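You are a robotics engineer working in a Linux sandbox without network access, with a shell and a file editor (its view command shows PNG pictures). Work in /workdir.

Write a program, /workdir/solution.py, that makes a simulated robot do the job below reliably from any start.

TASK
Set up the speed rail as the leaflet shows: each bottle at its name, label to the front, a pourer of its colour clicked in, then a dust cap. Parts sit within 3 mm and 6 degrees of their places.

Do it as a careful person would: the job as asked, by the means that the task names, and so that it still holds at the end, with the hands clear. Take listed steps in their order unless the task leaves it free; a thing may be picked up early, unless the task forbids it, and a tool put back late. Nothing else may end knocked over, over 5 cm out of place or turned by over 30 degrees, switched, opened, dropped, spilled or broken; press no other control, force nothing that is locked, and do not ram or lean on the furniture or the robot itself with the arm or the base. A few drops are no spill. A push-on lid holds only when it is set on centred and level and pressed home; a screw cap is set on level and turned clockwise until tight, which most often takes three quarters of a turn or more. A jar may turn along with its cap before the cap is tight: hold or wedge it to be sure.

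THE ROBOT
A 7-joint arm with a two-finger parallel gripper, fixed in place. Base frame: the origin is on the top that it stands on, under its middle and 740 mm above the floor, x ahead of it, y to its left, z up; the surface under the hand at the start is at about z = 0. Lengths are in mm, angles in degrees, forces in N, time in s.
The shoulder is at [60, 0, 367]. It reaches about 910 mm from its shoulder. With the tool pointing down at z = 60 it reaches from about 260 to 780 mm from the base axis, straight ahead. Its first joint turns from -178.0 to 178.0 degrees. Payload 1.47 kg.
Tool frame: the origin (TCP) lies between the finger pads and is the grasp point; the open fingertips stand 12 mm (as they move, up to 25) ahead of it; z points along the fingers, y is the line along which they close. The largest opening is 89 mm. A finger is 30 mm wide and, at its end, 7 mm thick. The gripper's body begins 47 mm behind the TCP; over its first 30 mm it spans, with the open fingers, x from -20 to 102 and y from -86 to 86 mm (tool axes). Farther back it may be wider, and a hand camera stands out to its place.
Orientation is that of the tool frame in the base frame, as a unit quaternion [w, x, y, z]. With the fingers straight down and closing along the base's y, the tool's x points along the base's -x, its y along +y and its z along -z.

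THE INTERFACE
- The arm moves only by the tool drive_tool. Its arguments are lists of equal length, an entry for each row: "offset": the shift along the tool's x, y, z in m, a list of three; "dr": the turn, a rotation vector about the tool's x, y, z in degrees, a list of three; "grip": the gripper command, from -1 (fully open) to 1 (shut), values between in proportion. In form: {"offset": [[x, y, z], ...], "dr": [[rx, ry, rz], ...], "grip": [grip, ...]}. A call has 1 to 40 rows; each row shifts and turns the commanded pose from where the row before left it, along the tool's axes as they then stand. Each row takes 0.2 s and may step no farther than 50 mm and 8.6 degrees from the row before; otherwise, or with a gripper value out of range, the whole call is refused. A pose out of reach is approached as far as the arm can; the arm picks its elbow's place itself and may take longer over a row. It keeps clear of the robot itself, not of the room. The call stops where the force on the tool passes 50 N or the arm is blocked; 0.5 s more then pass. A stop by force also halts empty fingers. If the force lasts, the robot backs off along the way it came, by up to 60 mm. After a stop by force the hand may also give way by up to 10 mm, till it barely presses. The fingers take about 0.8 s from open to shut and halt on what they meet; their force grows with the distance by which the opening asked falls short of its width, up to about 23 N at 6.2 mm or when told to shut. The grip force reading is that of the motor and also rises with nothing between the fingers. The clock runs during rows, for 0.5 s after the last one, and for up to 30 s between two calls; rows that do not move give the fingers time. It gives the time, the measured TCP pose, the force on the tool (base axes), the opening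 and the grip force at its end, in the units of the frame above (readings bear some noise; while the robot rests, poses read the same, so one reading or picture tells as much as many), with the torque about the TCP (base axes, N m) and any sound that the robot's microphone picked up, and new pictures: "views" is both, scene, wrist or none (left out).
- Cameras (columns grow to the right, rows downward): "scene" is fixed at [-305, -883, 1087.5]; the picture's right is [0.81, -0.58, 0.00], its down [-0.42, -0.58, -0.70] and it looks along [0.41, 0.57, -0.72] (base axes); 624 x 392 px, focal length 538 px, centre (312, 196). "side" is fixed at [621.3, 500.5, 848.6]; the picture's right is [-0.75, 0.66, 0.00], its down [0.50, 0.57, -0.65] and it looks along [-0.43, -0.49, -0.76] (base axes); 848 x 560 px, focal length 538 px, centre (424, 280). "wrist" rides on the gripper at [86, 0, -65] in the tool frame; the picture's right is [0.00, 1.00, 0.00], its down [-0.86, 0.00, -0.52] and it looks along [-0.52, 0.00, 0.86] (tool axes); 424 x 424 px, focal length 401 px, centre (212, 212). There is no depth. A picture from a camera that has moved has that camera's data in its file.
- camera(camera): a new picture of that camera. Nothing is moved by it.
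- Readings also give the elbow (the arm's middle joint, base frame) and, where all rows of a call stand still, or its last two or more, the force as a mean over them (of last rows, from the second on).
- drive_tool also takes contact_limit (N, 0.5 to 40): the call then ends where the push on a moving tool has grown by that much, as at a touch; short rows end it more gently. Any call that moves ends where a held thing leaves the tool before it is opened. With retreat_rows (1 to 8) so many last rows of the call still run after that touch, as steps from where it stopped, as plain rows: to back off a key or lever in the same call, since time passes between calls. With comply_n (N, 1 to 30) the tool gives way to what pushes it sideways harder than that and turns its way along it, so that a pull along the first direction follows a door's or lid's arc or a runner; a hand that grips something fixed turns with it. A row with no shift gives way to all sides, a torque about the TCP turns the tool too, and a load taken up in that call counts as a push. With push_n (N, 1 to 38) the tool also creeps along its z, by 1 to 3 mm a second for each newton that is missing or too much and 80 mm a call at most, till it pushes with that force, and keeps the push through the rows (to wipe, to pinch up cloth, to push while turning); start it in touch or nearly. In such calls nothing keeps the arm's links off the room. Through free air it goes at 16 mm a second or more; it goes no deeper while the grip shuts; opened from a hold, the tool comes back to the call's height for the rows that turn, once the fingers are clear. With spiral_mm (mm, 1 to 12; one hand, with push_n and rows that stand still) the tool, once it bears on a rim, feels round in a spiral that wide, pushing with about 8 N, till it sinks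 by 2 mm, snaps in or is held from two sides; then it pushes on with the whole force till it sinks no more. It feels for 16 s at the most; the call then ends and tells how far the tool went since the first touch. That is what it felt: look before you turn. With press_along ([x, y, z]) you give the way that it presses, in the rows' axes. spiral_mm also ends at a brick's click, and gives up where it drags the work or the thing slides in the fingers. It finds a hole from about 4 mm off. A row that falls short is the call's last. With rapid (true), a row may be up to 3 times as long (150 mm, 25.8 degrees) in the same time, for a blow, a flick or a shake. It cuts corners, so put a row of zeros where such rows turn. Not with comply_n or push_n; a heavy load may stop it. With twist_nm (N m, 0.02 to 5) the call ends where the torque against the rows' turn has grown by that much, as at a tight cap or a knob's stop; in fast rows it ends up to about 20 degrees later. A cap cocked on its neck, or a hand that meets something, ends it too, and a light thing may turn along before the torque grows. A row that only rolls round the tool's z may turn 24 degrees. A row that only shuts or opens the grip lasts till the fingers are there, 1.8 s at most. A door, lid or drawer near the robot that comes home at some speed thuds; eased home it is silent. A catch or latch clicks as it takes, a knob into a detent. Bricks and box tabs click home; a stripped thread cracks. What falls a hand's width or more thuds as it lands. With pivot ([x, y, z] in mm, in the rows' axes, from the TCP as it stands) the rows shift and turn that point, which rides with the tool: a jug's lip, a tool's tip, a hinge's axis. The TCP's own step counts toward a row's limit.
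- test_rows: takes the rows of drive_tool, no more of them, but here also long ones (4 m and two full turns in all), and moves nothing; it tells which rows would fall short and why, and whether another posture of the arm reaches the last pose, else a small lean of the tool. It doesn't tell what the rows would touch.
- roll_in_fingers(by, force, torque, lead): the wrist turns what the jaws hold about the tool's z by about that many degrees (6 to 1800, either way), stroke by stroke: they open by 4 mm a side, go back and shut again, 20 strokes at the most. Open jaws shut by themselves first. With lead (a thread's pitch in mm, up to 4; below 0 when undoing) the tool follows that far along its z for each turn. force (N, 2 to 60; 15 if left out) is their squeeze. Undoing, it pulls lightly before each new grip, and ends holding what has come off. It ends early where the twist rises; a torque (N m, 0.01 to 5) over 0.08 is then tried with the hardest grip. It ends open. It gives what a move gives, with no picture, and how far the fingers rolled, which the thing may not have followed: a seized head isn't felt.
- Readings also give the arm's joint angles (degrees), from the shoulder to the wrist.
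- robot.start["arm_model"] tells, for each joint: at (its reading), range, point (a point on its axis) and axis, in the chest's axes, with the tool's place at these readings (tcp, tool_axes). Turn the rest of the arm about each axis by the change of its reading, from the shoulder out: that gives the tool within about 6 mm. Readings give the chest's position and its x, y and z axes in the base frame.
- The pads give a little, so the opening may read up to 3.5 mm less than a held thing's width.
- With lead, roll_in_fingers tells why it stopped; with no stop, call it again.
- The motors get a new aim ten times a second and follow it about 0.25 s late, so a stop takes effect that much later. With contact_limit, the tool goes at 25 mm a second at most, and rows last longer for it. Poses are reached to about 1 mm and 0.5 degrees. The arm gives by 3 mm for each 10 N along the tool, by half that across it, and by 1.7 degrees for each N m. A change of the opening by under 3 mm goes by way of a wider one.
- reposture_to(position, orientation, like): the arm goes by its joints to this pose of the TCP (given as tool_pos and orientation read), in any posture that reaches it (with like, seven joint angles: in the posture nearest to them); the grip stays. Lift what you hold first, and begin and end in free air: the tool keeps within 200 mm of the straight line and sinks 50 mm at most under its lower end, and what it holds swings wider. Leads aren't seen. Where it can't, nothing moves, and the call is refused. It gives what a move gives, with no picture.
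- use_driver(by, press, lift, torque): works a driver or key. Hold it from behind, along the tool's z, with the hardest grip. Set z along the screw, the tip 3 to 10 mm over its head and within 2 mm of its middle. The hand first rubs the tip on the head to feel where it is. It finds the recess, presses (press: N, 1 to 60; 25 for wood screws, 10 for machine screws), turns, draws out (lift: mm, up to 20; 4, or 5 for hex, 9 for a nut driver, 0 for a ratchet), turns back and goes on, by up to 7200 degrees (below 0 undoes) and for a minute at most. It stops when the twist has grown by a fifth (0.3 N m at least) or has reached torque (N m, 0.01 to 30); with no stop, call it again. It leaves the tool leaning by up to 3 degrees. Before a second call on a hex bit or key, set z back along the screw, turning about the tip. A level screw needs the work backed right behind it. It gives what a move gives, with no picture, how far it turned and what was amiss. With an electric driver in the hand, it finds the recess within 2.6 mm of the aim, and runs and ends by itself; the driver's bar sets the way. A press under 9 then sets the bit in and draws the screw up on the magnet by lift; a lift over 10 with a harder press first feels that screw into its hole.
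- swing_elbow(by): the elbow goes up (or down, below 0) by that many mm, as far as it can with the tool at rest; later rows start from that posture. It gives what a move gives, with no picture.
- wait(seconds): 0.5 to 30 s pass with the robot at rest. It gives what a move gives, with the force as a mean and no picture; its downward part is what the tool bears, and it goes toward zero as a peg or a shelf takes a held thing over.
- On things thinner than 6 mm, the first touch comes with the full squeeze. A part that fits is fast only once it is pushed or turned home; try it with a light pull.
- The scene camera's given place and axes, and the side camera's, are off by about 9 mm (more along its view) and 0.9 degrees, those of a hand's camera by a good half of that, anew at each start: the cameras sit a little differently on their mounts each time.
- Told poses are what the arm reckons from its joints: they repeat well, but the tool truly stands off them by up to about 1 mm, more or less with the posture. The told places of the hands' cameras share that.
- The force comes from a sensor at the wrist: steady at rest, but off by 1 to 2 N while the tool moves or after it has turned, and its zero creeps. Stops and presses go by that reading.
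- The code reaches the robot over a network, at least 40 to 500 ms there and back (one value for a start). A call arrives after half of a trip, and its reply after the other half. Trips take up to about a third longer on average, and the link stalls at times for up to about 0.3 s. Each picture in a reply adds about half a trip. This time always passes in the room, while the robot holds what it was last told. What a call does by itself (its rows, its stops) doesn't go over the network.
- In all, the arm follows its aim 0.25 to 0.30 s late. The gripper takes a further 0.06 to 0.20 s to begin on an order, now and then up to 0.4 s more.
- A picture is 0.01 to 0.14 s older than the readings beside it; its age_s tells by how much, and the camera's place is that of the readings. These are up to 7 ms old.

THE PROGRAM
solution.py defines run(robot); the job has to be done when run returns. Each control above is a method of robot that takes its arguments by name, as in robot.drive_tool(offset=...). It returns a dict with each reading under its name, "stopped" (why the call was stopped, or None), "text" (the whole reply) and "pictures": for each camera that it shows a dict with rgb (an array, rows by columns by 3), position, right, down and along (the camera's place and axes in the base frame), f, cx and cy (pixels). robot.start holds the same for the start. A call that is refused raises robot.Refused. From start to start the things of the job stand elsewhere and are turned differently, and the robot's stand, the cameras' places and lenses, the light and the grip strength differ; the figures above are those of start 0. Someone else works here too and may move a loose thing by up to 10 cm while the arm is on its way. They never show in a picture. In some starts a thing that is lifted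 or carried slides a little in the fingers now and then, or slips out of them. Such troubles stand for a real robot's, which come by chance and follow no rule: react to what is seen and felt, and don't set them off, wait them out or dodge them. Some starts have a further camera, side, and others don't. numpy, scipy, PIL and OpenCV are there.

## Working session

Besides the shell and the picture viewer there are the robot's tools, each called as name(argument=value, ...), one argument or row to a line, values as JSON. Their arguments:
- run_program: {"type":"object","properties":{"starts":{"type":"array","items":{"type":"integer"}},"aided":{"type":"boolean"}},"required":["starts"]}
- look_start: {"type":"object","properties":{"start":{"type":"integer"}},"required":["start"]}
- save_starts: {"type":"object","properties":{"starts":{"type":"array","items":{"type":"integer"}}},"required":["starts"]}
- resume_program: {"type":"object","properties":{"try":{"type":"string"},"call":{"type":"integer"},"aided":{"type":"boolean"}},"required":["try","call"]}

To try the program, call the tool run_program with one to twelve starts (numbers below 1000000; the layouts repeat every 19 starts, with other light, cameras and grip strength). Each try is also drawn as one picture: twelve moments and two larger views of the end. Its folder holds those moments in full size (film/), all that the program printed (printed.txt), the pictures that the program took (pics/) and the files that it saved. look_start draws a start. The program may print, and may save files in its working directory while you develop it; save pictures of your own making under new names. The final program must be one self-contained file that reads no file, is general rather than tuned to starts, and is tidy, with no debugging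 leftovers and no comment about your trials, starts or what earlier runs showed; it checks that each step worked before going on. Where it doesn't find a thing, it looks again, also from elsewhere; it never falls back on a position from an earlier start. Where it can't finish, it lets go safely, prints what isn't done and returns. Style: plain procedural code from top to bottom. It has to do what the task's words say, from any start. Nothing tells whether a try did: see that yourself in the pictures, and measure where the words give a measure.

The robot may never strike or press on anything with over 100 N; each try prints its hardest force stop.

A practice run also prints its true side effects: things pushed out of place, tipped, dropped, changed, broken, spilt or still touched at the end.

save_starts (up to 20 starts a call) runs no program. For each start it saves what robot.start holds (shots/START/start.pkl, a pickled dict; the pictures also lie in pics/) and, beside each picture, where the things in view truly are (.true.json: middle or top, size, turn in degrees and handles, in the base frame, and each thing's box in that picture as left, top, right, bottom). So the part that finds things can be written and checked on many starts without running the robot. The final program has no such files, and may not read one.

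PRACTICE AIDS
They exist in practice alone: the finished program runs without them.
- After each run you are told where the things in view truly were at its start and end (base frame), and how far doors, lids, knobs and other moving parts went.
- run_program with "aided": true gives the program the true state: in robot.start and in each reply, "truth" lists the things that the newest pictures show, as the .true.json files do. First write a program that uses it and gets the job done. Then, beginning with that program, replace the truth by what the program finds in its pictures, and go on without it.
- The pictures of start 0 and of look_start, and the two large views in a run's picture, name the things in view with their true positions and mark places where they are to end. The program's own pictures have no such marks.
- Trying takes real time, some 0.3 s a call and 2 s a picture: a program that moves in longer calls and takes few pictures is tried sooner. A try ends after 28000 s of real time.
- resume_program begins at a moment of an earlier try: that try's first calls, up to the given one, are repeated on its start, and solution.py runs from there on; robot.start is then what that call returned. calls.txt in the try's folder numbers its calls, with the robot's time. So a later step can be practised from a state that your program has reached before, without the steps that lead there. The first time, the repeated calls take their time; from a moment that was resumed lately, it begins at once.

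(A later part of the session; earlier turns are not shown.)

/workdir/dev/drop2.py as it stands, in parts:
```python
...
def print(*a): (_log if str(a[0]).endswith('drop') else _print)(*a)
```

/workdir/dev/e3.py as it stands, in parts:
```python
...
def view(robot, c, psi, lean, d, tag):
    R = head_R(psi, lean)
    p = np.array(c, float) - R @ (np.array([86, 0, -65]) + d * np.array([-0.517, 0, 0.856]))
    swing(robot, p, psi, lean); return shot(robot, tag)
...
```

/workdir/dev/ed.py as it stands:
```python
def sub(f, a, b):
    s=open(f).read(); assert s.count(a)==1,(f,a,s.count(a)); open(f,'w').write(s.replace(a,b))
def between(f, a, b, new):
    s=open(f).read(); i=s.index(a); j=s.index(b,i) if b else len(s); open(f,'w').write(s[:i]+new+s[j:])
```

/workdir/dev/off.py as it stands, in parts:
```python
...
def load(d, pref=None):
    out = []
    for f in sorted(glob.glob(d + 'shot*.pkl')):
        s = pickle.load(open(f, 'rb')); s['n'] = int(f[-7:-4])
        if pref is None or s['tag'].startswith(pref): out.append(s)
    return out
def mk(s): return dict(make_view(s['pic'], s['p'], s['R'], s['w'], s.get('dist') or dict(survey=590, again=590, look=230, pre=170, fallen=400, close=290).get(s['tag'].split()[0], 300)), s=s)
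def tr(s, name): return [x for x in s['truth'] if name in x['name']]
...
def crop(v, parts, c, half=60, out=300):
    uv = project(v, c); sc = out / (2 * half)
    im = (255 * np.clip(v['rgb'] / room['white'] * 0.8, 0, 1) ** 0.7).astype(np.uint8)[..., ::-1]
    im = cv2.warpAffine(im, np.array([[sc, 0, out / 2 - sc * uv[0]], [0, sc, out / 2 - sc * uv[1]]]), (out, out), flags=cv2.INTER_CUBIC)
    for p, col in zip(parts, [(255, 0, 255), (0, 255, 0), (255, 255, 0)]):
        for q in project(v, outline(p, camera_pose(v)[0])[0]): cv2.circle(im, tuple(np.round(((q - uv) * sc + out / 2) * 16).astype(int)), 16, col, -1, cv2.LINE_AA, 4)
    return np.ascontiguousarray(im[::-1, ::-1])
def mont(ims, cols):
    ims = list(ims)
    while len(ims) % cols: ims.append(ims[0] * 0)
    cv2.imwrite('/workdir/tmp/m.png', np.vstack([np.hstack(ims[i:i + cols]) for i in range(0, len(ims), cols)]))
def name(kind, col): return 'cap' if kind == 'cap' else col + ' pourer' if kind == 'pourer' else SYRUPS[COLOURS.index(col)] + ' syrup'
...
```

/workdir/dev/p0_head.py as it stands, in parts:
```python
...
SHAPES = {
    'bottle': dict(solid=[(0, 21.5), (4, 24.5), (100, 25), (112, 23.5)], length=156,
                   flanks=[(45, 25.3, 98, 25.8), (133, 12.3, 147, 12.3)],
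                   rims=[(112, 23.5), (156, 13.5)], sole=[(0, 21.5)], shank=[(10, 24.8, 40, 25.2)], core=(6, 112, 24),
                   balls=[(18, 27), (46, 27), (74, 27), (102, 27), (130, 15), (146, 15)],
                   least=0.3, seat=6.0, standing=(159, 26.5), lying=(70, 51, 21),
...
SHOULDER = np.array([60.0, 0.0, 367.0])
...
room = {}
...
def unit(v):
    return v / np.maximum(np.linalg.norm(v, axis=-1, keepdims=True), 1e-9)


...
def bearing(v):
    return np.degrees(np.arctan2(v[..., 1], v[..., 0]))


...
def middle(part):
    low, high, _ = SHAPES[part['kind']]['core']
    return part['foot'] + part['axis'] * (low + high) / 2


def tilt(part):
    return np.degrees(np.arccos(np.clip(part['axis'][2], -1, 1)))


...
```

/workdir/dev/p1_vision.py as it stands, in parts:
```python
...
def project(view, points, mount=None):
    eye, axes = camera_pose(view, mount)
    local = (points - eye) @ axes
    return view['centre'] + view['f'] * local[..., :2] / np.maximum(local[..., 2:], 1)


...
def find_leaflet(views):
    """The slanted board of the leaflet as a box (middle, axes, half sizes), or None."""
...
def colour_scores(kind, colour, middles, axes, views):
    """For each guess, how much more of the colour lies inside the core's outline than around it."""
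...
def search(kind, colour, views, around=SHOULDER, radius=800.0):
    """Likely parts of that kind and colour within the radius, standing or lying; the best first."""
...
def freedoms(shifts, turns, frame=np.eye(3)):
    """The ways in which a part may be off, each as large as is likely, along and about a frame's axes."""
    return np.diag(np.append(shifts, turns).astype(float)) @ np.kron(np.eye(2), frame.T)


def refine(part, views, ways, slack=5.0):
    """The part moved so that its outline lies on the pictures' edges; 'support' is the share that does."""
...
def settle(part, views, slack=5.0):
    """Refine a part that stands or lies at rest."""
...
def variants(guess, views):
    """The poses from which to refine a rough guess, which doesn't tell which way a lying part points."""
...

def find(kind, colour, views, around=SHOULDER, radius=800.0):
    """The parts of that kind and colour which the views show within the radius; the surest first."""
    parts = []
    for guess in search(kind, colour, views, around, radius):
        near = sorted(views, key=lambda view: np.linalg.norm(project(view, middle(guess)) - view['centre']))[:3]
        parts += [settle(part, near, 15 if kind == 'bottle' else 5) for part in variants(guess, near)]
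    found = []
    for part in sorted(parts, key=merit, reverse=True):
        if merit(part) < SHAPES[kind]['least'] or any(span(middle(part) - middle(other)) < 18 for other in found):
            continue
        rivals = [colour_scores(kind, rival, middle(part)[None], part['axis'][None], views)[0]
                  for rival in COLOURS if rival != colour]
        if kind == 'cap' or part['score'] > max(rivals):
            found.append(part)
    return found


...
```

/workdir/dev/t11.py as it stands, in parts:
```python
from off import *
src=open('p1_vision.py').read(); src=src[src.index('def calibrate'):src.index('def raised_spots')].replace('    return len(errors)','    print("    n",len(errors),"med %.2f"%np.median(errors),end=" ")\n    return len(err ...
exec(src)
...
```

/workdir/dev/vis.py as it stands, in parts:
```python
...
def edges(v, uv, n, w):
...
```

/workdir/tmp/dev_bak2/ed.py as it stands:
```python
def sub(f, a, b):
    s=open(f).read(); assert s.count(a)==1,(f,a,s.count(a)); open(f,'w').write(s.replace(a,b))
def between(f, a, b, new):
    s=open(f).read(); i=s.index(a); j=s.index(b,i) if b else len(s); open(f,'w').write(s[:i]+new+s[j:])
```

View /workdir/tmp/m.png

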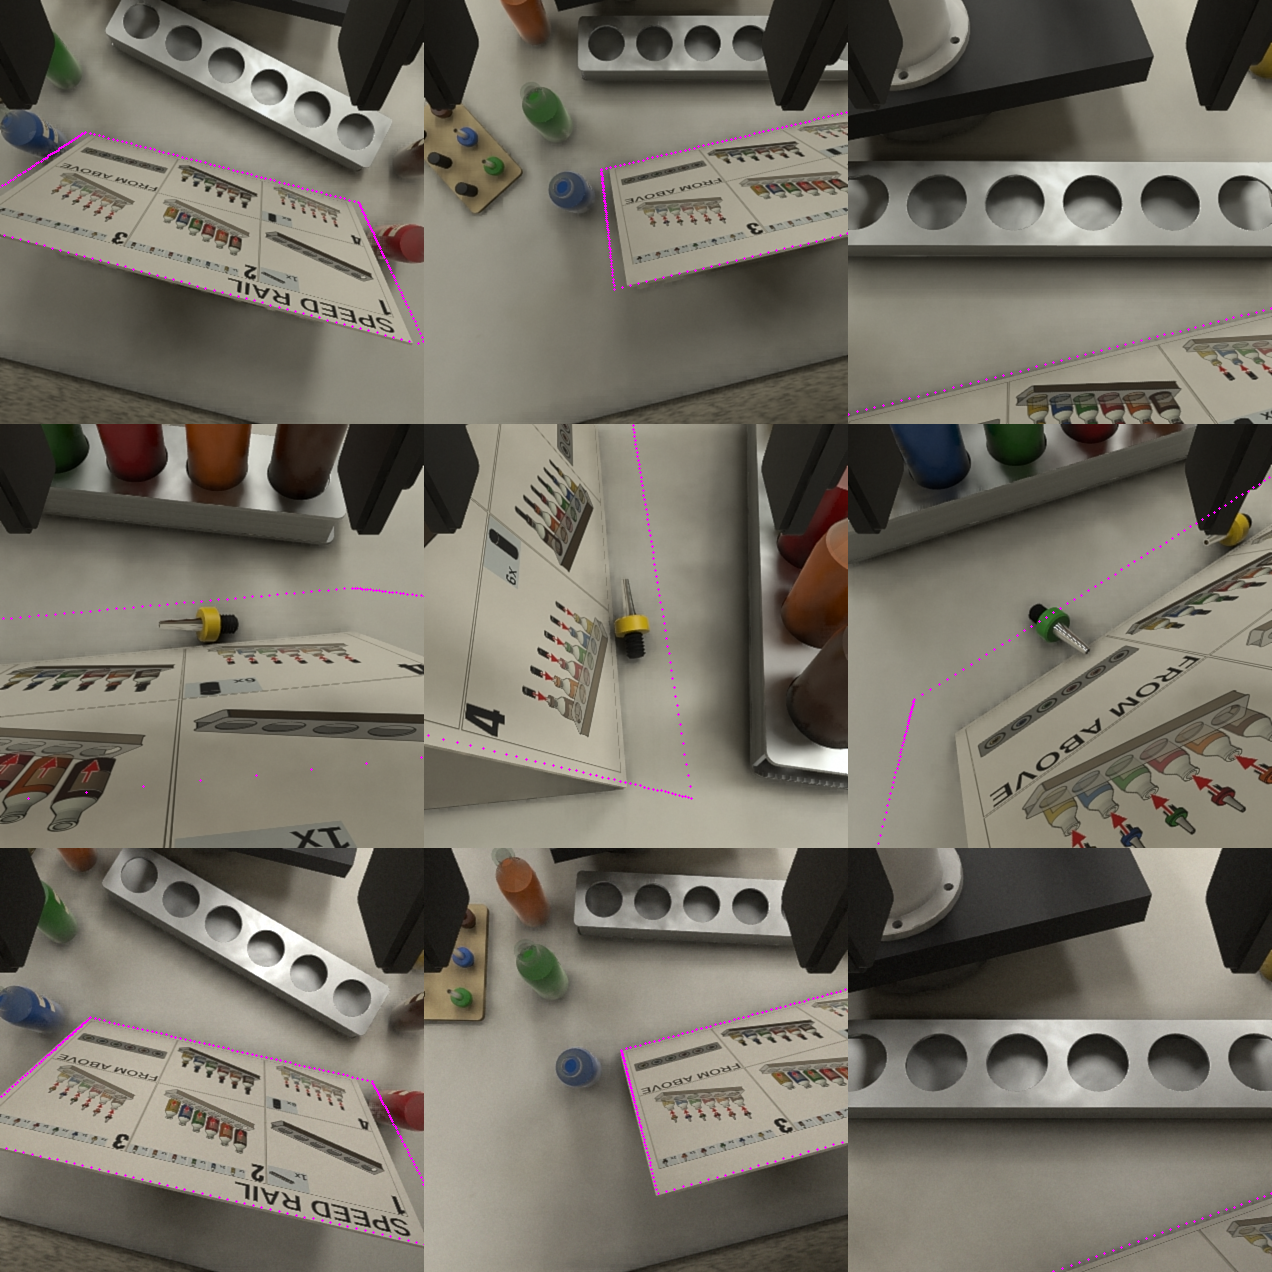

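```bash
cd /workdir/dev && cat > t47.py <<'E'
from off import *
import re
for d in sorted(glob.glob('/workdir/runs/01[347]_*/')+glob.glob('/workdir/runs/022_*/')):
    S=load(d,'survey')
    if len(S)<16: continue
    room.update(trays=[]); room.update(S[-1]['room']); out=[]
    for k in range(0,len(S)-7,8):
        if k>40 and k<len(S)-8: continue
        L=find_leaflet([mk(s) for s in S[k:k+8]])
        if L is None: out.append('%d:None'%S[k]['n']); continue
        c,ax,h=L; f=c-ax[:,1]*h[1]
        out.append('%d:%.0f,%.0f/%.0f'%(S[k]['n'],f[0],f[1],bearing(-ax[:,2])))
    print(d[14:-1],*out,sep='  ')
E
python t47.py; sed -n 10,100p ../runs/022_start53/log.txt | grep -v "refine\|parts \|read_label\|is_seen\|CROSS" | cut -c1-200
```

```text
013_start19  1:437,-93/0  38:438,-88/1  75:437,-83/1  88:436,-86/0  117:436,-85/0  134:437,-86/1  150:437,-95/0
013_start32  1:453,-28/-6  103:453,-25/-6
014_start19  1:438,-84/1  43:437,-91/0  59:438,-84/0  92:437,-82/1  111:437,-95/1
014_start41  1:453,175/1  29:451,177/1  77:452,175/1  93:452,172/1  125:451,178/1  149:451,178/1
014_start42  1:458,43/6  28:501,49/11  42:501,62/11  96:469,110/1  138:473,121/-0  180:472,122/-0  196:474,121/-1
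014_start44  1:471,-37/2  17:471,-23/2
014_start45  1:456,30/-2  44:457,42/-2  58:457,33/-2  81:459,47/-2  123:457,26/-2  165:457,32/-2  197:457,25/-2
014_start47  1:447,37/3  48:448,40/4  72:447,37/4  83:447,32/4
017_start19  1:437,-94/1  124:437,-85/0  135:436,-88/0  158:437,-89/0  181:438,-91/1  212:438,-79/1  225:438,-77/1
017_start41  1:453,179/1  25:453,169/1  56:453,172/1  124:451,171/2  156:452,179/1  185:453,167/1  213:453,171/1
017_start42  1:457,45/6  43:465,57/5  133:467,50/4
017_start44  1:470,-24/2  25:472,-27/1  120:472,-17/1  131:472,-29/1  155:471,-17/1
017_start45  1:457,36/-2  28:457,31/-2  38:None  46:457,32/-2  54:457,31/-2  83:457,40/-2  179:458,46/-2
017_start48  1:454,113/2  102:454,119/2  142:454,120/2  180:454,118/2  188:453,114/2  196:454,117/2  220:454,118/2
022_start50  1:460,-137/8  17:460,-140/8  64:460,-136/8  89:471,-139/10  103:471,-138/10  116:470,-137/9  407:466,-124/10
022_start51  1:452,-28/-6  23:451,-33/-6  45:451,-34/-6  66:452,-25/-6  92:452,-29/-6  116:452,-29/-6  441:452,-26/-6
022_start52  1:436,-22/-6  17:439,-5/-7  38:439,-6/-6  48:439,-7/-7  56:441,20/-6  64:440,5/-6  327:440,9/-6
022_start53  1:364,95/-1  18:388,89/4  53:405,111/-0  93:404,112/-1  106:405,103/-1  119:403,104/-1  186:404,109/-0
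  106 c53   ! [304.7, -33.3, 352.0] off 0.4 [-28, -22, 12, 133, 9, 95, 9] [-0.2, 0.2, -0.1] w 34.4  thud 
  106 c53 INJECT bottle [304.7, -33.3, 352.0]
  106 c53 tonic bottle: drop
  109 c55 > survey [, 0]
  155 c79 locate [, bottle, 4] -> [blue bottle [344.5, -24.3, 26.8] t92 b105 s0.89/0.78, [v26, v27]]
  155 c79 plan_rearranging [blue bottle [344.5, -24.3, 26.8] t92 b105 s0.89/0.78] -> [[[321.4, 63.9, 29.6], h-75/l22], 51, 0.0, False]
  172 c88 > set_down [, [35.7, 528.1, 30.9], h-160/l22]
  193 c98   ! [35.4, 528.4, 29.7] off 5.8 [93, 42, 3, 112, -51, 30, -57] [0.0, 0.0, -2.4] w 48.4 stopped in row 17: the force on the tool changed by as much as was ask  
  195 c100 let_go [] -> blue bottle [-50.2, 497.6, 26.8] t92 b20 s0.91/0.74
  205 c108 locate [, bottle, 4] -> [blue bottle [-50.4, 500.6, 27.1] t92 b19 s0.86/0.86, [v29, v30]]
  205 c108 plan_rearranging [blue bottle [-50.4, 500.6, 27.1] t92 b19 s0.86/0.86] -> [[[17.7, 524.1, 30.8], h-161/l-38], 51, 0.0, True]
  226 c118 > set_down [, [12.1, 519.5, 72.0], h20/l54]
  242 c124   ! [11.5, 519.6, 72.0] off 7.0 [82, 56, -6, 83, 48, 82, 30] [0.2, 0.2, -4.0] w 50.0 stopped in row 16: the force on the tool changed by as much as was ask  
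  245 c126 let_go [] -> blue bottle [5.0, 517.0, -0.0] t0 b83 s0.84/0.85
  259 c136 locate [, bottle, 4] -> [blue bottle [3.7, 517.5, 0.4] t0 b0 s0.90/0.83, [v32, v33]]
  259 c136 plan_transfer [blue bottle [3.7, 517.5, 0.4] t0 b0 s0.90/0.83, 4] -> [[[3.7, 517.5, 159.4], h81/l27], 26.5, -13.8]
  298 c158   ! [202.7, -2.4, 165.6] off 5.1 [3, -25, -11, 169, -1, 61, 9] [-0.3, 0.2, -4.1] w 26.5 stopped in row 17: the force on the tool changed by as much as was ask  
  298 c158 lower_to [, -5, 6] -> True
  300 c160 let_go [] -> blue bottle [203.4, -2.9, 6.0] t0 b178 s0.86/0.89
  305 c165 > fit_part [, bottle, 5]
  317 c174 locate [, bottle, 5] -> [yellow bottle [97.6, 393.6, -0.1] t0 b0 s0.91/0.84, [v38, v39]]
  317 c174 plan_transfer [yellow bottle [97.6, 393.6, -0.1] t0 b0 s0.91/0.84, 5] -> [[[97.6, 393.6, 158.9], h12/l27], 26.5, -13.8]
  351 c193   ! [187.1, -72.9, 165.6] off 5.4 [-19, -23, -4, 168, -7, 62, -4] [-0.3, 0.1, -3.0] w 26.5 stopped in row 17: the force on the tool changed by as much as was ask  
  351 c193 lower_to [, -5, 6] -> True
  355 c195 let_go [] -> yellow bottle [185.5, -73.0, 6.3] t0 b-22 s0.86/0.92
  362 c200 > fit_part [, bottle, 3]
  374 c209 locate [, bottle, 3] -> [green bottle [279.3, -179.5, -0.1] t0 b0 s0.93/0.78, [v44, v45]]
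  374 c209 plan_transfer [green bottle [279.3, -179.5, -0.1] t0 b0 s0.93/0.78, 3] -> [[[279.3, -179.5, 158.9], h28/l18], 26.5, -13.8]
  401 c224   ! [220.8, 67.0, 165.1] off 5.3 [6, -29, 8, 172, 15, 55, 16] [-0.2, 0.1, -3.1] w 26.5 stopped in row 17: the force on the tool changed by as much as was ask  
  401 c224 lower_to [, -5, 6] -> True
  404 c226 let_go [] -> green bottle [220.4, 66.1, 6.3] t0 b48 s0.81/0.85
  410 c231 > fit_part [, bottle, 2]
  422 c240 locate [, bottle, 2] -> [red bottle [418.6, 367.0, 0.3] t0 b0 s0.87/0.82, [v50, v51]]
  422 c240 plan_transfer [red bottle [418.6, 367.0, 0.3] t0 b0 s0.87/0.82, 2] -> [[[418.6, 367.0, 159.3], h15/l18], 26.5, -13.8]
  438 c249   ! [320.1, 226.3, 352.3] off 0.4 [43, -13, -8, 125, 8, 82, 34] [0.5, 0.2, 0.2] w 35.1  thud 
  438 c249 INJECT bottle [320.1, 226.3, 352.3]
  438 c249 berry bottle: drop
  440 c251 > survey [, 0]
  488 c276 locate [, bottle, 2] -> [red bottle [353.4, 313.4, 26.8] t92 b96 s0.79/0.83, [v61, v62]]
  488 c276 plan_rearranging [red bottle [353.4, 313.4, 26.8] t92 b96 s0.79/0.83] -> [[[347.7, 362.9, 29.4], h120/l-12], 51, 12.0, False]
  501 c282 > set_down [, [-4.7, 492.3, 32.1], h0/l-12]
  514 c287   ! [-4.4, 491.9, 30.7] off 5.6 [101, 38, -1, 117, -23, 27, 121] [0.0, -0.5, -2.4] w 50.8 stopped in row 17: the force on the tool changed by as much as was ask  
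  517 c289 let_go [] -> red bottle [-50.4, 491.6, 27.7] t92 b0 s0.81/0.84
  528 c298 locate [, bottle, 2] -> [red bottle [-54.4, 493.0, 27.5] t92 b-1 s0.87/0.86, [v64, v65]]
  528 c298 plan_rearranging [red bottle [-54.4, 493.0, 27.5] t92 b-1 s0.87/0.86] -> [[[17.6, 492.1, 30.8], h179/l-38], 51, 0.0, True]
  540 c304 > set_down [, [14.4, 495.8, 71.7], h30/l55]
  554 c309   ! [14.8, 495.9, 71.9] off 7.2 [77, 57, 1, 81, 36, 84, 29] [0.2, 0.1, -3.5] w 50.8 stopped in row 16: the force on the tool changed by as much as was ask  
  556 c311 let_go [] -> red bottle [8.8, 492.1, 0.2] t0 b129 s0.82/0.88
  567 c319 locate [, bottle, 2] -> [red bottle [8.4, 491.1, -0.9] t0 b0 s0.88/0.83, [v67, v68]]
  567 c319 plan_transfer [red bottle [8.4, 491.1, -0.9] t0 b0 s0.88/0.83, 2] -> [[[8.4, 491.1, 158.1], h125/l18], 26.5, -37.8]
  594 c335   ! [237.3, 137.6, 164.2] off 5.9 [40, -25, -17, 171, 12, 42, 53] [-0.2, 0.2, -3.1] w 26.0 stopped in row 17: the force on the tool changed by as much as was ask  
  594 c335 lower_to [, -5, 6] -> True
  597 c337 let_go [] -> red bottle [238.7, 136.2, 6.1] t0 b162 s0.82/0.90
```

```bash
cd /workdir/dev && sed -n 28,80p ../runs/022_start52/log.txt | grep -v "refine\|read_label\|is_seen\|CROSS" | cut -c1-330; cd ..; python dev/shots.py 022_start52 3 1 41 42 51 52 59 60
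```

```text
  223 c109 > fit_part [, bottle, 3]
  238 c118 locate [, bottle, 3] -> [green bottle [224.5, -272.3, -0.4] t0 b0 s0.90/0.89, [v32, v33]]
  238 c118 plan_transfer [green bottle [224.5, -272.3, -0.4] t0 b0 s0.90/0.89, 3] -> [[[224.5, -272.3, 158.6], h28/l18], 26.5, 2.5]
  263 c131   ! [229.5, -33.8, 239.9] off 0.4 [-11, -41, 4, 164, 0, 74, -11] [0.1, -0.1, 0.1] w 35.2  thud 
  263 c131 INJECT bottle [229.5, -33.8, 239.9]
  263 c131 lime bottle: drop
  273 c139 > survey [, 0]
  284 c145 > straighten_arm []
  308 c162 parts [brown bottle [346.5, 185.5, 1.1] t0 b0 s0.81/0.83, orange bottle [116.9, -275.2, -0.2] t0 b0 s0.74/0.84, green bottle [250.8, -50.2, 56.9] t80 b141 s0.84/0.57, blue bottle [423.8, -285.6, -0.5] t0 b0 s0.90/0.85, yellow bottle [108.3, 266.1, -0.3] t0 b0 s0.75/0.84, brown pourer [189.7, -370.3, 3.2] t0 b0 s0.91/0
  335 c168 > survey [, 1]
  357 c185 parts [brown bottle [346.4, 186.5, 0.7] t0 b0 s0.73/0.87, orange bottle [116.8, -273.8, -1.5] t0 b0 s0.87/0.83, blue bottle [424.6, -285.2, 0.5] t0 b0 s0.87/0.85, yellow bottle [107.5, 266.1, 0.0] t0 b0 s0.95/0.87, brown pourer [189.5, -369.4, 2.7] t0 b0 s0.85/0.86, orange pourer [430.7, 405.8, 2.7] t0 b0 s0.88/0.82, 
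  357 c185 > survey [, 2]
  396 c201 parts [blue bottle [423.8, -285.8, 0.5] t0 b0 s0.82/0.83, brown pourer [189.6, -370.0, 2.8] t0 b0 s0.88/0.86, orange pourer [431.0, 404.5, 3.0] t0 b0 s0.88/0.94, red pourer [330.2, 469.4, 3.2] t0 b0 s0.89/0.92, green pourer [310.0, -371.9, 2.4] t0 b0 s0.92/0.97, blue pourer [249.8, -370.9, 2.9] t0 b0 s0.89/0.95, yello
  396 c201 locate [, bottle, 3] -> [None, []]
  396 c201 PRINT lime bottle: the hand can't find it
  396 c201 > fit_part [, bottle, 1]
  396 c201 > survey [, 0]
  428 c217 parts [brown bottle [346.2, 185.4, 0.7] t0 b0 s0.81/0.82, orange bottle [117.7, -275.0, 0.2] t0 b0 s0.72/0.82, green bottle [251.5, -50.7, 58.4] t82 b141 s0.86/0.54, blue bottle [423.9, -285.8, -0.0] t0 b0 s0.90/0.85, yellow bottle [107.9, 266.1, 0.0] t0 b0 s0.75/0.82, brown pourer [190.2, -369.9, 3.7] t0 b0 s0.90/0.9
  458 c224 locate [, bottle, 1] -> [orange bottle [117.3, -274.8, -0.1] t0 b0 s0.75/0.88, [v72, v73]]
  458 c224 plan_transfer [orange bottle [117.3, -274.8, -0.1] t0 b0 s0.75/0.88, 1] -> [[[117.3, -274.8, 158.9], h-20/l18], 26.5, 2.5]
  489 c240   ! [222.9, 109.9, 239.7] off 0.5 [17, -36, 8, 161, 11, 71, 15] [-0.2, 0.0, 0.2] w 35.2  thud 
  489 c240 INJECT bottle [222.9, 109.9, 239.7]
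  489 c240 orange bottle: drop
  504 c250 > survey [, 0]
  527 c268 parts [brown bottle [346.6, 185.1, -0.1] t0 b0 s0.82/0.84, green bottle [250.8, -51.5, 57.5] t80 b139 s0.83/0.59, blue bottle [423.5, -285.7, 0.9] t0 b0 s0.90/0.82, yellow bottle [108.2, 266.1, 0.3] t0 b0 s0.75/0.82, brown pourer [189.8, -369.8, 3.2] t0 b0 s0.90/0.93, orange pourer [431.2, 405.0, 3.3] t0 b0 s0.89/0.92
  527 c268 > survey [, 1]
  568 c284 parts [brown bottle [346.3, 185.8, 0.2] t0 b0 s0.73/0.90, orange bottle [206.4, 111.4, 7.1] t0 b0 s0.66/0.51, blue bottle [424.2, -284.9, -0.5] t0 b0 s0.88/0.86, yellow bottle [107.6, 266.2, 0.2] t0 b0 s0.95/0.87, brown pourer [190.1, -369.6, 3.6] t0 b0 s0.85/0.87, orange pourer [430.7, 405.7, 3.5] t0 b0 s0.87/0.97, r
  600 c291 > survey [, 2]
  624 c308 parts [brown bottle [347.1, 184.7, 1.3] t0 b0 s0.47/0.70, blue bottle [423.6, -285.9, -0.3] t0 b0 s0.82/0.82, brown pourer [189.4, -370.0, 3.4] t0 b0 s0.88/0.83, orange pourer [431.7, 404.7, 2.5] t0 b0 s0.88/0.91, red pourer [330.9, 469.7, 2.4] t0 b0 s0.88/0.90, green pourer [309.6, -371.9, 3.2] t0 b0 s0.91/0.99, blue
  624 c308 locate [, bottle, 1] -> [None, []]
  624 c308 PRINT orange bottle: the hand can't find it
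  624 c308 > fit_part [, bottle, 4]
  650 c315 locate [, bottle, 4] -> [blue bottle [424.0, -285.4, -0.4] t0 b0 s0.89/0.89, [v104, v105]]
```

View /workdir/tmp/m.png

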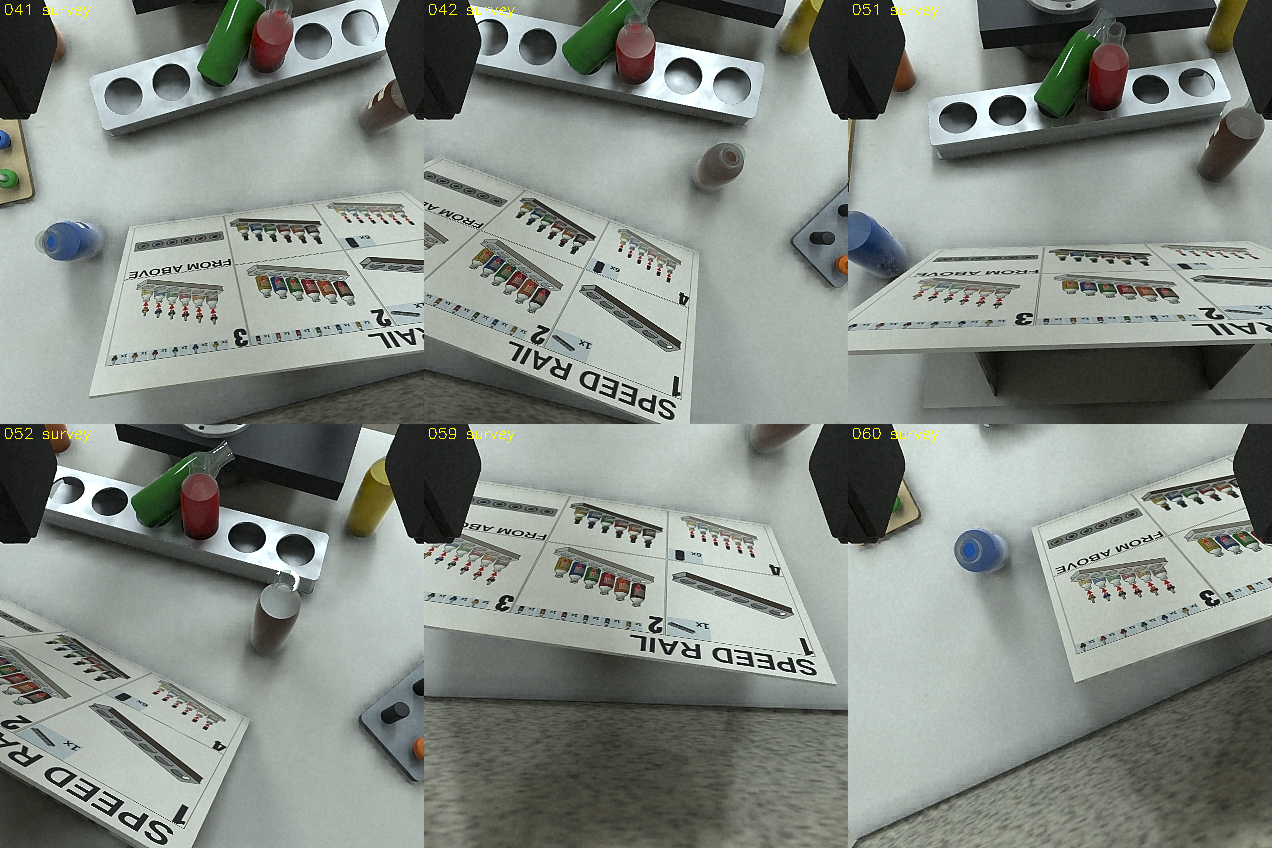

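```bash
cd /workdir/dev && cat > t48.py <<'E'
from off import *
d='/workdir/runs/022_start52/'; ims=[]
sh=[s for s in load(d) if 34<s['n']<140]
print([(s['n'],s['tag']) for s in sh if s['tag']!='survey'])
for a,b in zip(sh,sh[1:]):
    if a['tag']==b['tag']=='look_at' and a['dist'] in (310,370,450) and b['dist'] in (310,370,450):
        room.update(a['room']); V=[mk(a),mk(b)]
        g=min(room['loose'],key=lambda p:sum(np.linalg.norm(project(v,middle(p))-212) for v in V))
        f=find(g['kind'],g['colour'],V,middle(g),130)
        t=tr(a,name(g['kind'],g['colour']))[0]
        print(a['n'],g['colour'],middle(g),tilt(g),[(middle(p),round(tilt(p)),round(p['score'],2),round(p['support'],2)) for p in f],t['centre'],t['tilt'])
        if t['tilt']>3: ims+=[crop(v,[g]+f[:1],middle(g),150,320) for v in V]
mont(ims,4)
E
python t48.py
```

```text
[(35, 'is_seen'), (36, 'look_at'), (37, 'look_at'), (46, 'look_at'), (47, 'look_at'), (72, 'look_at'), (73, 'look_at'), (74, 'pick_up'), (75, 'is_seen'), (76, 'look_at'), (77, 'look_at'), (94, 'look_at'), (95, 'look_at'), (104, 'look_at'), (105, 'look_at'), (106, 'pick_up'), (107, 'is_seen'), (108, 'look_at'), (109, 'pick_up'), (110, 'look_at'), (119, 'look_at'), (120, 'look_at'), (121, 'pick_up'), (122, 'hover'), (123, 'is_seen'), (124, 'look_at'), (125, 'look_at'), (126, 'look_at'), (127, 'pick_up'), (136, 'look_at'), (137, 'look_at'), (138, 'pick_up'), (139, 'look_at')]
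46 green [206.02 -13.26  67.35] 79.7600381615622 [(array([207.28, -10.61,  75.51]), 84, np.float32(0.66), np.float32(0.46))] [192.0, 2.0, 80.0] 67
72 orange [ 117.68 -274.99   59.17] 0.0 [(array([ 117.26, -274.79,   58.95]), 0, np.float32(0.75), np.float32(0.88))] [117.0, -275.0, 78.0] 0
94 orange [206.38 111.43  66.08] 0.0 [(array([222.32, 110.24,  64.85]), 0, np.float32(0.79), np.float32(0.93))] [222.0, 110.0, 84.0] 0
104 blue [ 423.63 -285.88   58.66] 0.0 [(array([ 424.  , -285.42,   58.57]), 0, np.float32(0.89), np.float32(0.89))] [424.0, -286.0, 78.0] 0
119 brown [346.4  185.38  59.34] 0.0 [(array([346.18, 185.19,  58.97]), 0, np.float32(0.86), np.float32(0.89))] [347.0, 185.0, 78.0] 0
125 yellow [108.22 266.26  59.38] 0.0 [(array([108.02, 265.69,  58.68]), 0, np.float32(0.9), np.float32(0.87))] [108.0, 266.0, 78.0] 0
136 yellow [349.65 212.48  25.94] 92.10834012790532 [(array([349.16, 211.9 ,  24.82]), 92, np.float32(0.87), np.float32(0.87))] [344.0, 230.0, 24.0] 91
```

View /workdir/tmp/m.png

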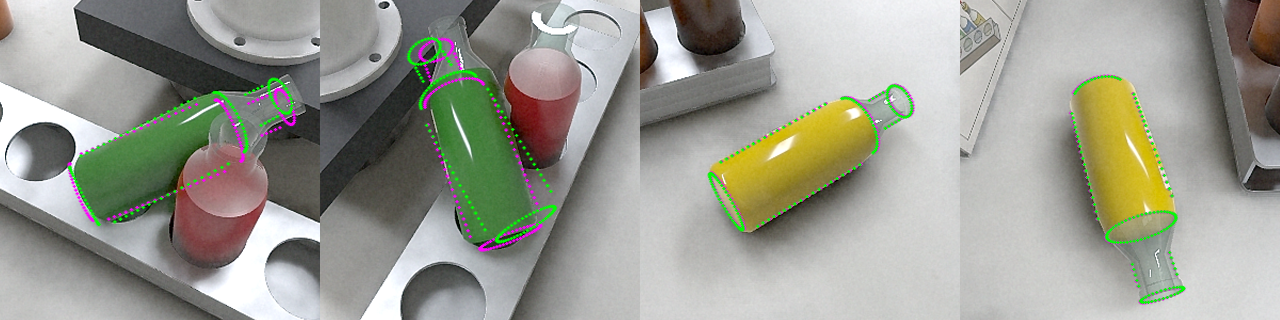

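```bash
cd /workdir && sed -n 61,69p runs/022_start52/log.txt | cut -c1-200; sed -n 83,117p runs/022_start52/log.txt | cut -c1-200; python dev/shots.py 022_start52 3 1 75 76 77 81 82 107
```

```text
  489 c240   ! [222.9, 109.9, 239.7] off 0.5 [17, -36, 8, 161, 11, 71, 15] [-0.2, 0.0, 0.2] w 35.2  thud 
  489 c240 INJECT bottle [222.9, 109.9, 239.7]
  489 c240 orange bottle: drop
  492 c243   refine is_seen [v75] orange bottle [222.8, 110.1, 7.4] t0 b0 s0.18/0.32 moved [-0.0, 0.0, 1.4]
  496 c246   refine is_seen [v76] orange bottle [222.2, 110.7, 4.3] t0 b0 s0.50/0.42 moved [-0.7, 0.6, -1.7]
  504 c250   refine is_seen [v77] orange bottle [222.6, 109.8, 6.5] t0 b0 s0.43/0.34 moved [-0.3, -0.3, 0.5]
  504 c250 is_seen [, orange bottle [222.9, 110.1, 6.0] t0 b0 s0.00/0.00, 1] -> False
  504 c250 > survey [, 0]
  522 c264   CROSS False [[-40.8, -41.6, -0.8, 131.1, -0.8, 62.4, 0.7], [186.5, -347.7, 520.0], h-70/l-28, [-40.8, -41.6, -0.8, 131.1, -0.8, 62.4, 0.7]]
  672 c326   ! [232.9, -105.9, 240.3] off 0.6 [-30, -34, 4, 160, -3, 70, -16] [-0.2, -0.2, -0.1] w 34.5  thud 
  672 c326 INJECT bottle [232.9, -105.9, 240.3]
  672 c326 tonic bottle: drop
  674 c329   refine is_seen [v107] blue bottle [232.0, -104.8, 7.9] t0 b0 s0.26/0.92 moved [-0.3, 0.9, 1.9]
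  674 c329 is_seen [, blue bottle [232.4, -105.7, 6.0] t0 b0 s0.00/0.00, 4] -> True
  678 c332   refine read_label [v108] blue bottle [230.9, -104.5, 6.0] t0 b0 s0.74/0.89 moved [-1.4, 1.1, 0.0]
  678 c332 read_label [, blue bottle [230.9, -104.5, 6.0] t0 b0 s0.74/0.89, []] -> True
  678 c332 plan_transfer [blue bottle [230.9, -104.5, 6.0] t0 b0 s0.74/0.89, 4, None] -> [[[230.9, -104.5, 165.0], h11/l18], 26.5, 2.5]
  683 c335   refine pick_up [v109] blue bottle [230.8, -104.1, 6.0] t0 b0 s0.81/0.93 moved [-0.1, 0.4, 0.0]
  691 c339   ! [232.7, -106.3, 165.4] off 4.1 [-31, -22, 7, 167, -6, 51, -22] [0.1, 0.4, 0.0] w 26.5 stopped in row 5: the force on the tool changed by as much as was aske  
  694 c341 let_go [] -> blue bottle [232.7, -106.2, 6.1] t0 b-66 s0.81/0.95
  700 c345   refine read_label [v110] blue bottle [232.5, -106.3, 6.0] t0 b0 s0.71/0.83 moved [0.2, -0.7, -0.0]
  700 c345 read_label [, blue bottle [232.5, -106.3, 6.0] t0 b0 s0.71/0.83, []] -> True
  700 c345 > fit_part [, bottle, 0]
  700 c345 > survey [, 0]
  706 c349   CROSS False [[-95.4, -41.3, -1.6, 130.7, -1.7, 62.7, 1.1], [186.5, -347.7, 520.0], h-70/l-28, [-95.4, -41.3, -1.6, 130.7, -1.7, 62.7, 1.1]]
  722 c363 parts [brown bottle [346.4, 185.4, 0.3] t0 b0 s0.83/0.81, orange bottle [222.2, 110.4, 5.5] t0 b0 s0.68/0.87, green bottle [251.2, -50.7, 58.0] t80 b139 s0.80/0.60, yellow bottle [108.2, 26
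  752 c370 locate [, bottle, 0] -> [brown bottle [346.2, 185.2, -0.0] t0 b0 s0.86/0.89, [v119, v120]]
  752 c370 read_label [, brown bottle [346.2, 185.2, -0.0] t0 b0 s0.86/0.89, [v119, v120]] -> True
  752 c370 plan_transfer [brown bottle [346.2, 185.2, -0.0] t0 b0 s0.86/0.89, 0] -> [[[346.2, 185.2, 159.0], h13/l18], 26.5, 2.5]
  756 c373   refine pick_up [v121] brown bottle [346.1, 185.5, -0.0] t0 b0 s0.39/0.93 moved [-0.1, 0.3, 0.0]
  769 c380   refine hover [v122] brown bottle [220.3, 181.0, 56.7] t0 b78 s0.48/0.83 moved [0.5, -0.0, -0.1]
  776 c383   ! [220.4, 182.6, 165.0] off 6.2 [32, -14, 8, 161, 17, 49, 24] [0.0, -0.4, -3.3] w 26.5 stopped in row 17: the force on the tool changed by as much as was ask  
  776 c383 lower_to [, -5, 6] -> True
  780 c385 let_go [] -> brown bottle [220.2, 182.1, 6.1] t0 b78 s0.48/0.83
  780 c386   refine is_seen [v123] brown bottle [220.1, 181.7, 6.3] t0 b0 s0.07/0.90 moved [0.4, -0.4, 0.3]
  780 c386 is_seen [, brown bottle [219.7, 182.1, 6.0] t0 b0 s0.48/0.83, 0] -> True
  788 c391   refine read_label [v124] brown bottle [219.7, 181.8, 6.0] t0 b0 s0.46/0.82 moved [0.0, -0.3, -0.0]
  788 c391 read_label [, brown bottle [219.7, 181.8, 6.0] t0 b0 s0.46/0.82, []] -> True
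  788 c391 > fit_part [, bottle, 5]
  798 c398 locate [, bottle, 5] -> [yellow bottle [108.0, 265.7, -0.3] t0 b0 s0.90/0.87, [v125, v126]]
  798 c398 read_label [, yellow bottle [108.0, 265.7, -0.3] t0 b0 s0.90/0.87, [v125, v126]] -> True
  798 c398 plan_transfer [yellow bottle [108.0, 265.7, -0.3] t0 b0 s0.90/0.87, 5] -> [[[108.0, 265.7, 158.7], h-4/l18], 26.5, 2.5]
  803 c401   refine pick_up [v127] yellow bottle [108.0, 266.0, -0.3] t0 b0 s0.71/0.92 moved [-0.1, 0.3, 0.0]
  817 c408   ! [393.9, 63.3, 352.8] off 0.3 [33, -12, -23, 122, 0, 86, 12] [0.1, 0.0, -0.2] w 35.2  thud 
```

View /workdir/tmp/m.png

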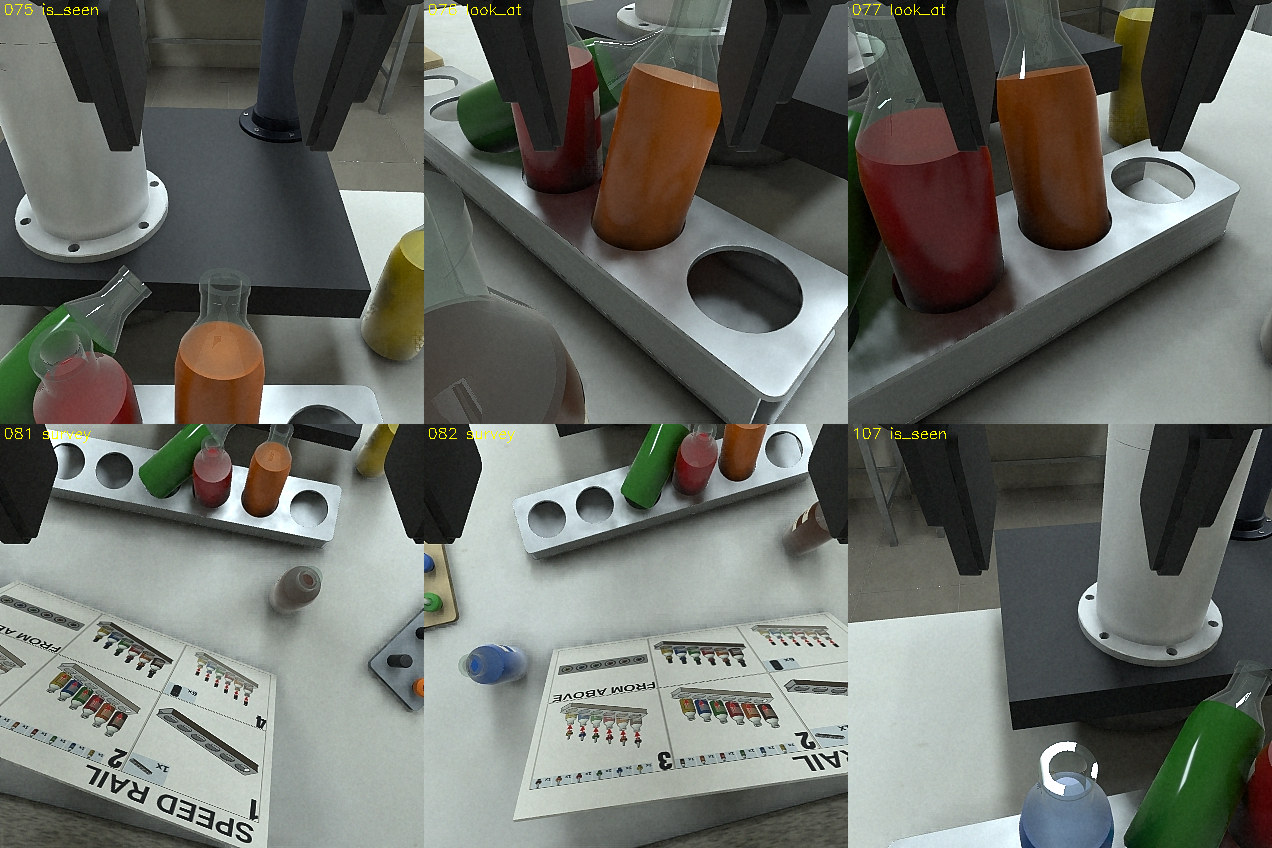

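```bash
cd /workdir/dev && python - <<'E'
from ed import *
sub('p1_vision.py','''def find(kind, colour, views, around=SHOULDER, radius=800.0):
    """The parts of that kind and colour which the views show within the radius; the surest first."""
    parts = []
    for guess in search(kind, colour, views, around, radius):
        near = sorted(views, key=lambda view: np.linalg.norm(project(view, middle(guess)) - view['centre']))[:3]
        parts += [settle(part, near, 15 if kind == 'bottle' else 5) for part in variants(guess, near)]
''','''def nearest_views(part, views):
    return sorted(views, key=lambda view: np.linalg.norm(project(view, middle(part)) - view['centre']))[:3]


def fit_leaning(guess, views):
    """The best pose near a guess for a part that may lean on something: first by its colour, then by its edges."""
    low, high, girth = SHAPES[guess['kind']]['core']
    centres, axes, chance = middle(guess)[None], guess['axis'][None], np.random.default_rng(0)
    for spread in (0.6, 0.4, 0.25, 0.15):
        parents = chance.integers(len(axes), size=500)
        centres = centres[parents] + spread * girth * chance.normal(size=(500, 3))
        axes = unit(axes[parents] + spread * chance.normal(size=(500, 3)))
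        best = np.argsort(-colour_scores(guess['kind'], guess['colour'], centres, axes, views))[:15]
        centres, axes = centres[best], axes[best]
    parts = [dict(guess, foot=centre - way * axis * (low + high) / 2, axis=way * axis)
             for centre, axis in zip(centres, axes) for way in (1, -1)]
    for keep in (8, 3, 1):
        parts = [refine(part, views, freedoms([6, 6, 6], [8, 8, 8]), girth / 2) for part in parts]
        parts = sorted(parts, key=merit, reverse=True)[:keep]
    return parts[0]


def find(kind, colour, views, around=SHOULDER, radius=800.0):
    """The parts of that kind and colour which the views show within the radius; the surest first."""
    parts, guesses = [], search(kind, colour, views, around, radius)
    for guess in guesses:
        near = nearest_views(guess, views)
        parts += [settle(part, near, 15 if kind == 'bottle' else 5) for part in variants(guess, near)]
    if parts and max(parts, key=merit)['support'] < 0.7:
        leaning = fit_leaning(guesses[0], nearest_views(guesses[0], views))
        if leaning['support'] > max(parts, key=merit)['support'] + 0.1:
            parts.append(leaning)
''')
E
python t48.py; time python t41.py pourer bottle | grep "BAD\|NONE\|50 ... green\|45 9. red\|42 51"
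```

```text
[(35, 'is_seen'), (36, 'look_at'), (37, 'look_at'), (46, 'look_at'), (47, 'look_at'), (72, 'look_at'), (73, 'look_at'), (74, 'pick_up'), (75, 'is_seen'), (76, 'look_at'), (77, 'look_at'), (94, 'look_at'), (95, 'look_at'), (104, 'look_at'), (105, 'look_at'), (106, 'pick_up'), (107, 'is_seen'), (108, 'look_at'), (109, 'pick_up'), (110, 'look_at'), (119, 'look_at'), (120, 'look_at'), (121, 'pick_up'), (122, 'hover'), (123, 'is_seen'), (124, 'look_at'), (125, 'look_at'), (126, 'look_at'), (127, 'pick_up'), (136, 'look_at'), (137, 'look_at'), (138, 'pick_up'), (139, 'look_at')]
46 green [206.02 -13.26  67.35] 79.7600381615622 [(array([207.28, -10.61,  75.51]), 84, np.float32(0.66), np.float32(0.46))] [192.0, 2.0, 80.0] 67
72 orange [ 117.68 -274.99   59.17] 0.0 [(array([ 117.26, -274.79,   58.95]), 0, np.float32(0.75), np.float32(0.88))] [117.0, -275.0, 78.0] 0
94 orange [206.38 111.43  66.08] 0.0 [(array([222.32, 110.24,  64.85]), 0, np.float32(0.79), np.float32(0.93))] [222.0, 110.0, 84.0] 0
104 blue [ 423.63 -285.88   58.66] 0.0 [(array([ 424.  , -285.42,   58.57]), 0, np.float32(0.89), np.float32(0.89))] [424.0, -286.0, 78.0] 0
119 brown [346.4  185.38  59.34] 0.0 [(array([346.18, 185.19,  58.97]), 0, np.float32(0.86), np.float32(0.89))] [347.0, 185.0, 78.0] 0
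125 yellow [108.22 266.26  59.38] 0.0 [(array([108.02, 265.69,  58.68]), 0, np.float32(0.9), np.float32(0.87))] [108.0, 266.0, 78.0] 0
136 yellow [349.65 212.48  25.94] 92.10834012790532 [(array([349.16, 211.9 ,  24.82]), 92, np.float32(0.87), np.float32(0.87))] [344.0, 230.0, 24.0] 91
014_start45 92 red pourer t89/90 0.89 0.87 [-0.35  0.07  0.43] 
014_start45 95 red pourer t89/90 0.89 0.87 [-0.35  0.11  0.34] 
017_start42 51 yellow bottle t83/92 0.84 0.58 [ 8.03 -4.97  5.93] BAD
022_start50 251 green pourer t50/None 0.81 0.88  
022_start50 260 green pourer t50/None 0.82 0.87  
022_start50 266 green pourer t50/None 0.82 0.90  
022_start50 275 green pourer t50/None 0.81 0.87  
022_start50 278 green pourer t51/None 0.82 0.88  
022_start50 281 green pourer t50/None 0.81 0.87  
022_start50 287 green pourer t51/None 0.81 0.88  
022_start50 290 green pourer t51/None 0.82 0.88  
022_start50 312 green pourer t50/None 0.82 0.89  
022_start50 315 green pourer t50/None 0.81 0.88  
022_start50 318 green pourer t50/None 0.81 0.90  
022_start50 324 green pourer t51/None 0.82 0.86  
022_start50 336 green pourer t50/None 0.82 0.85  
022_start50 339 green pourer t50/None 0.82 0.87  
022_start50 342 green pourer t50/None 0.81 0.90  
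022_start50 348 green pourer t50/None 0.81 0.90  
real	2m13.426s
user	2m13.156s
sys	0m0.835s
```

```bash
cd /workdir/dev && cat > t49.py <<'E'
from off import *
ims=[]
for d,n,col in (('022_start52',46,'green'),('017_start42',51,'yellow')):
    S=[pickle.load(open('/workdir/runs/%s/shot%03d.pkl'%(d,k),'rb')) for k in (n,n+1)]
    room.update(S[0]['room']); V=[mk(s) for s in S]
    g=[p for p in room['loose'] if p['colour']==col and p['kind']=='bottle'][0]
    gs=search('bottle',col,V,middle(g),130)
    t=time.time(); p=fit_leaning(gs[0],V); print(time.time()-t,[(middle(x),x['score']) for x in gs[:2]],p['foot']+78*p['axis'],tilt(p),p['score'],p['support'],tr(S[0],name('bottle',col))[0])
    ims+=[crop(v,[p],middle(g),150,320) for v in V]
mont(ims,4)
E
python t49.py
```

```text
1.4324443340301514 [(array([204.02, -15.26,  69.  ]), np.float32(0.6660537)), (array([228.02, -31.26,  62.  ]), np.float32(0.50302714))] [194.24  -1.6   86.39] 57.23234977531104 0.7806854 0.5598445 {'name': 'lime syrup bottle', 'centre': [192.0, 2.0, 80.0], 'size': [52.0, 52.0, 156.0], 'yaw': -119.0, 'tilt': 67, 'foot_top_z': [16.0, 144.0]}
1.3870742321014404 [(array([439.25,  43.76,  27.  ]), np.float32(0.8457279)), (array([455.25,  75.76,  62.  ]), np.float32(0.48791406))] [439.43  28.82  24.52] 89.44258707551272 0.8596708 0.6209135 {'name': 'lemon syrup bottle', 'centre': [440.0, 73.0, 24.0], 'size': [52.0, 52.0, 156.0], 'yaw': 1.0, 'tilt': 92, 'foot_top_z': [-14.0, 62.0]}
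```

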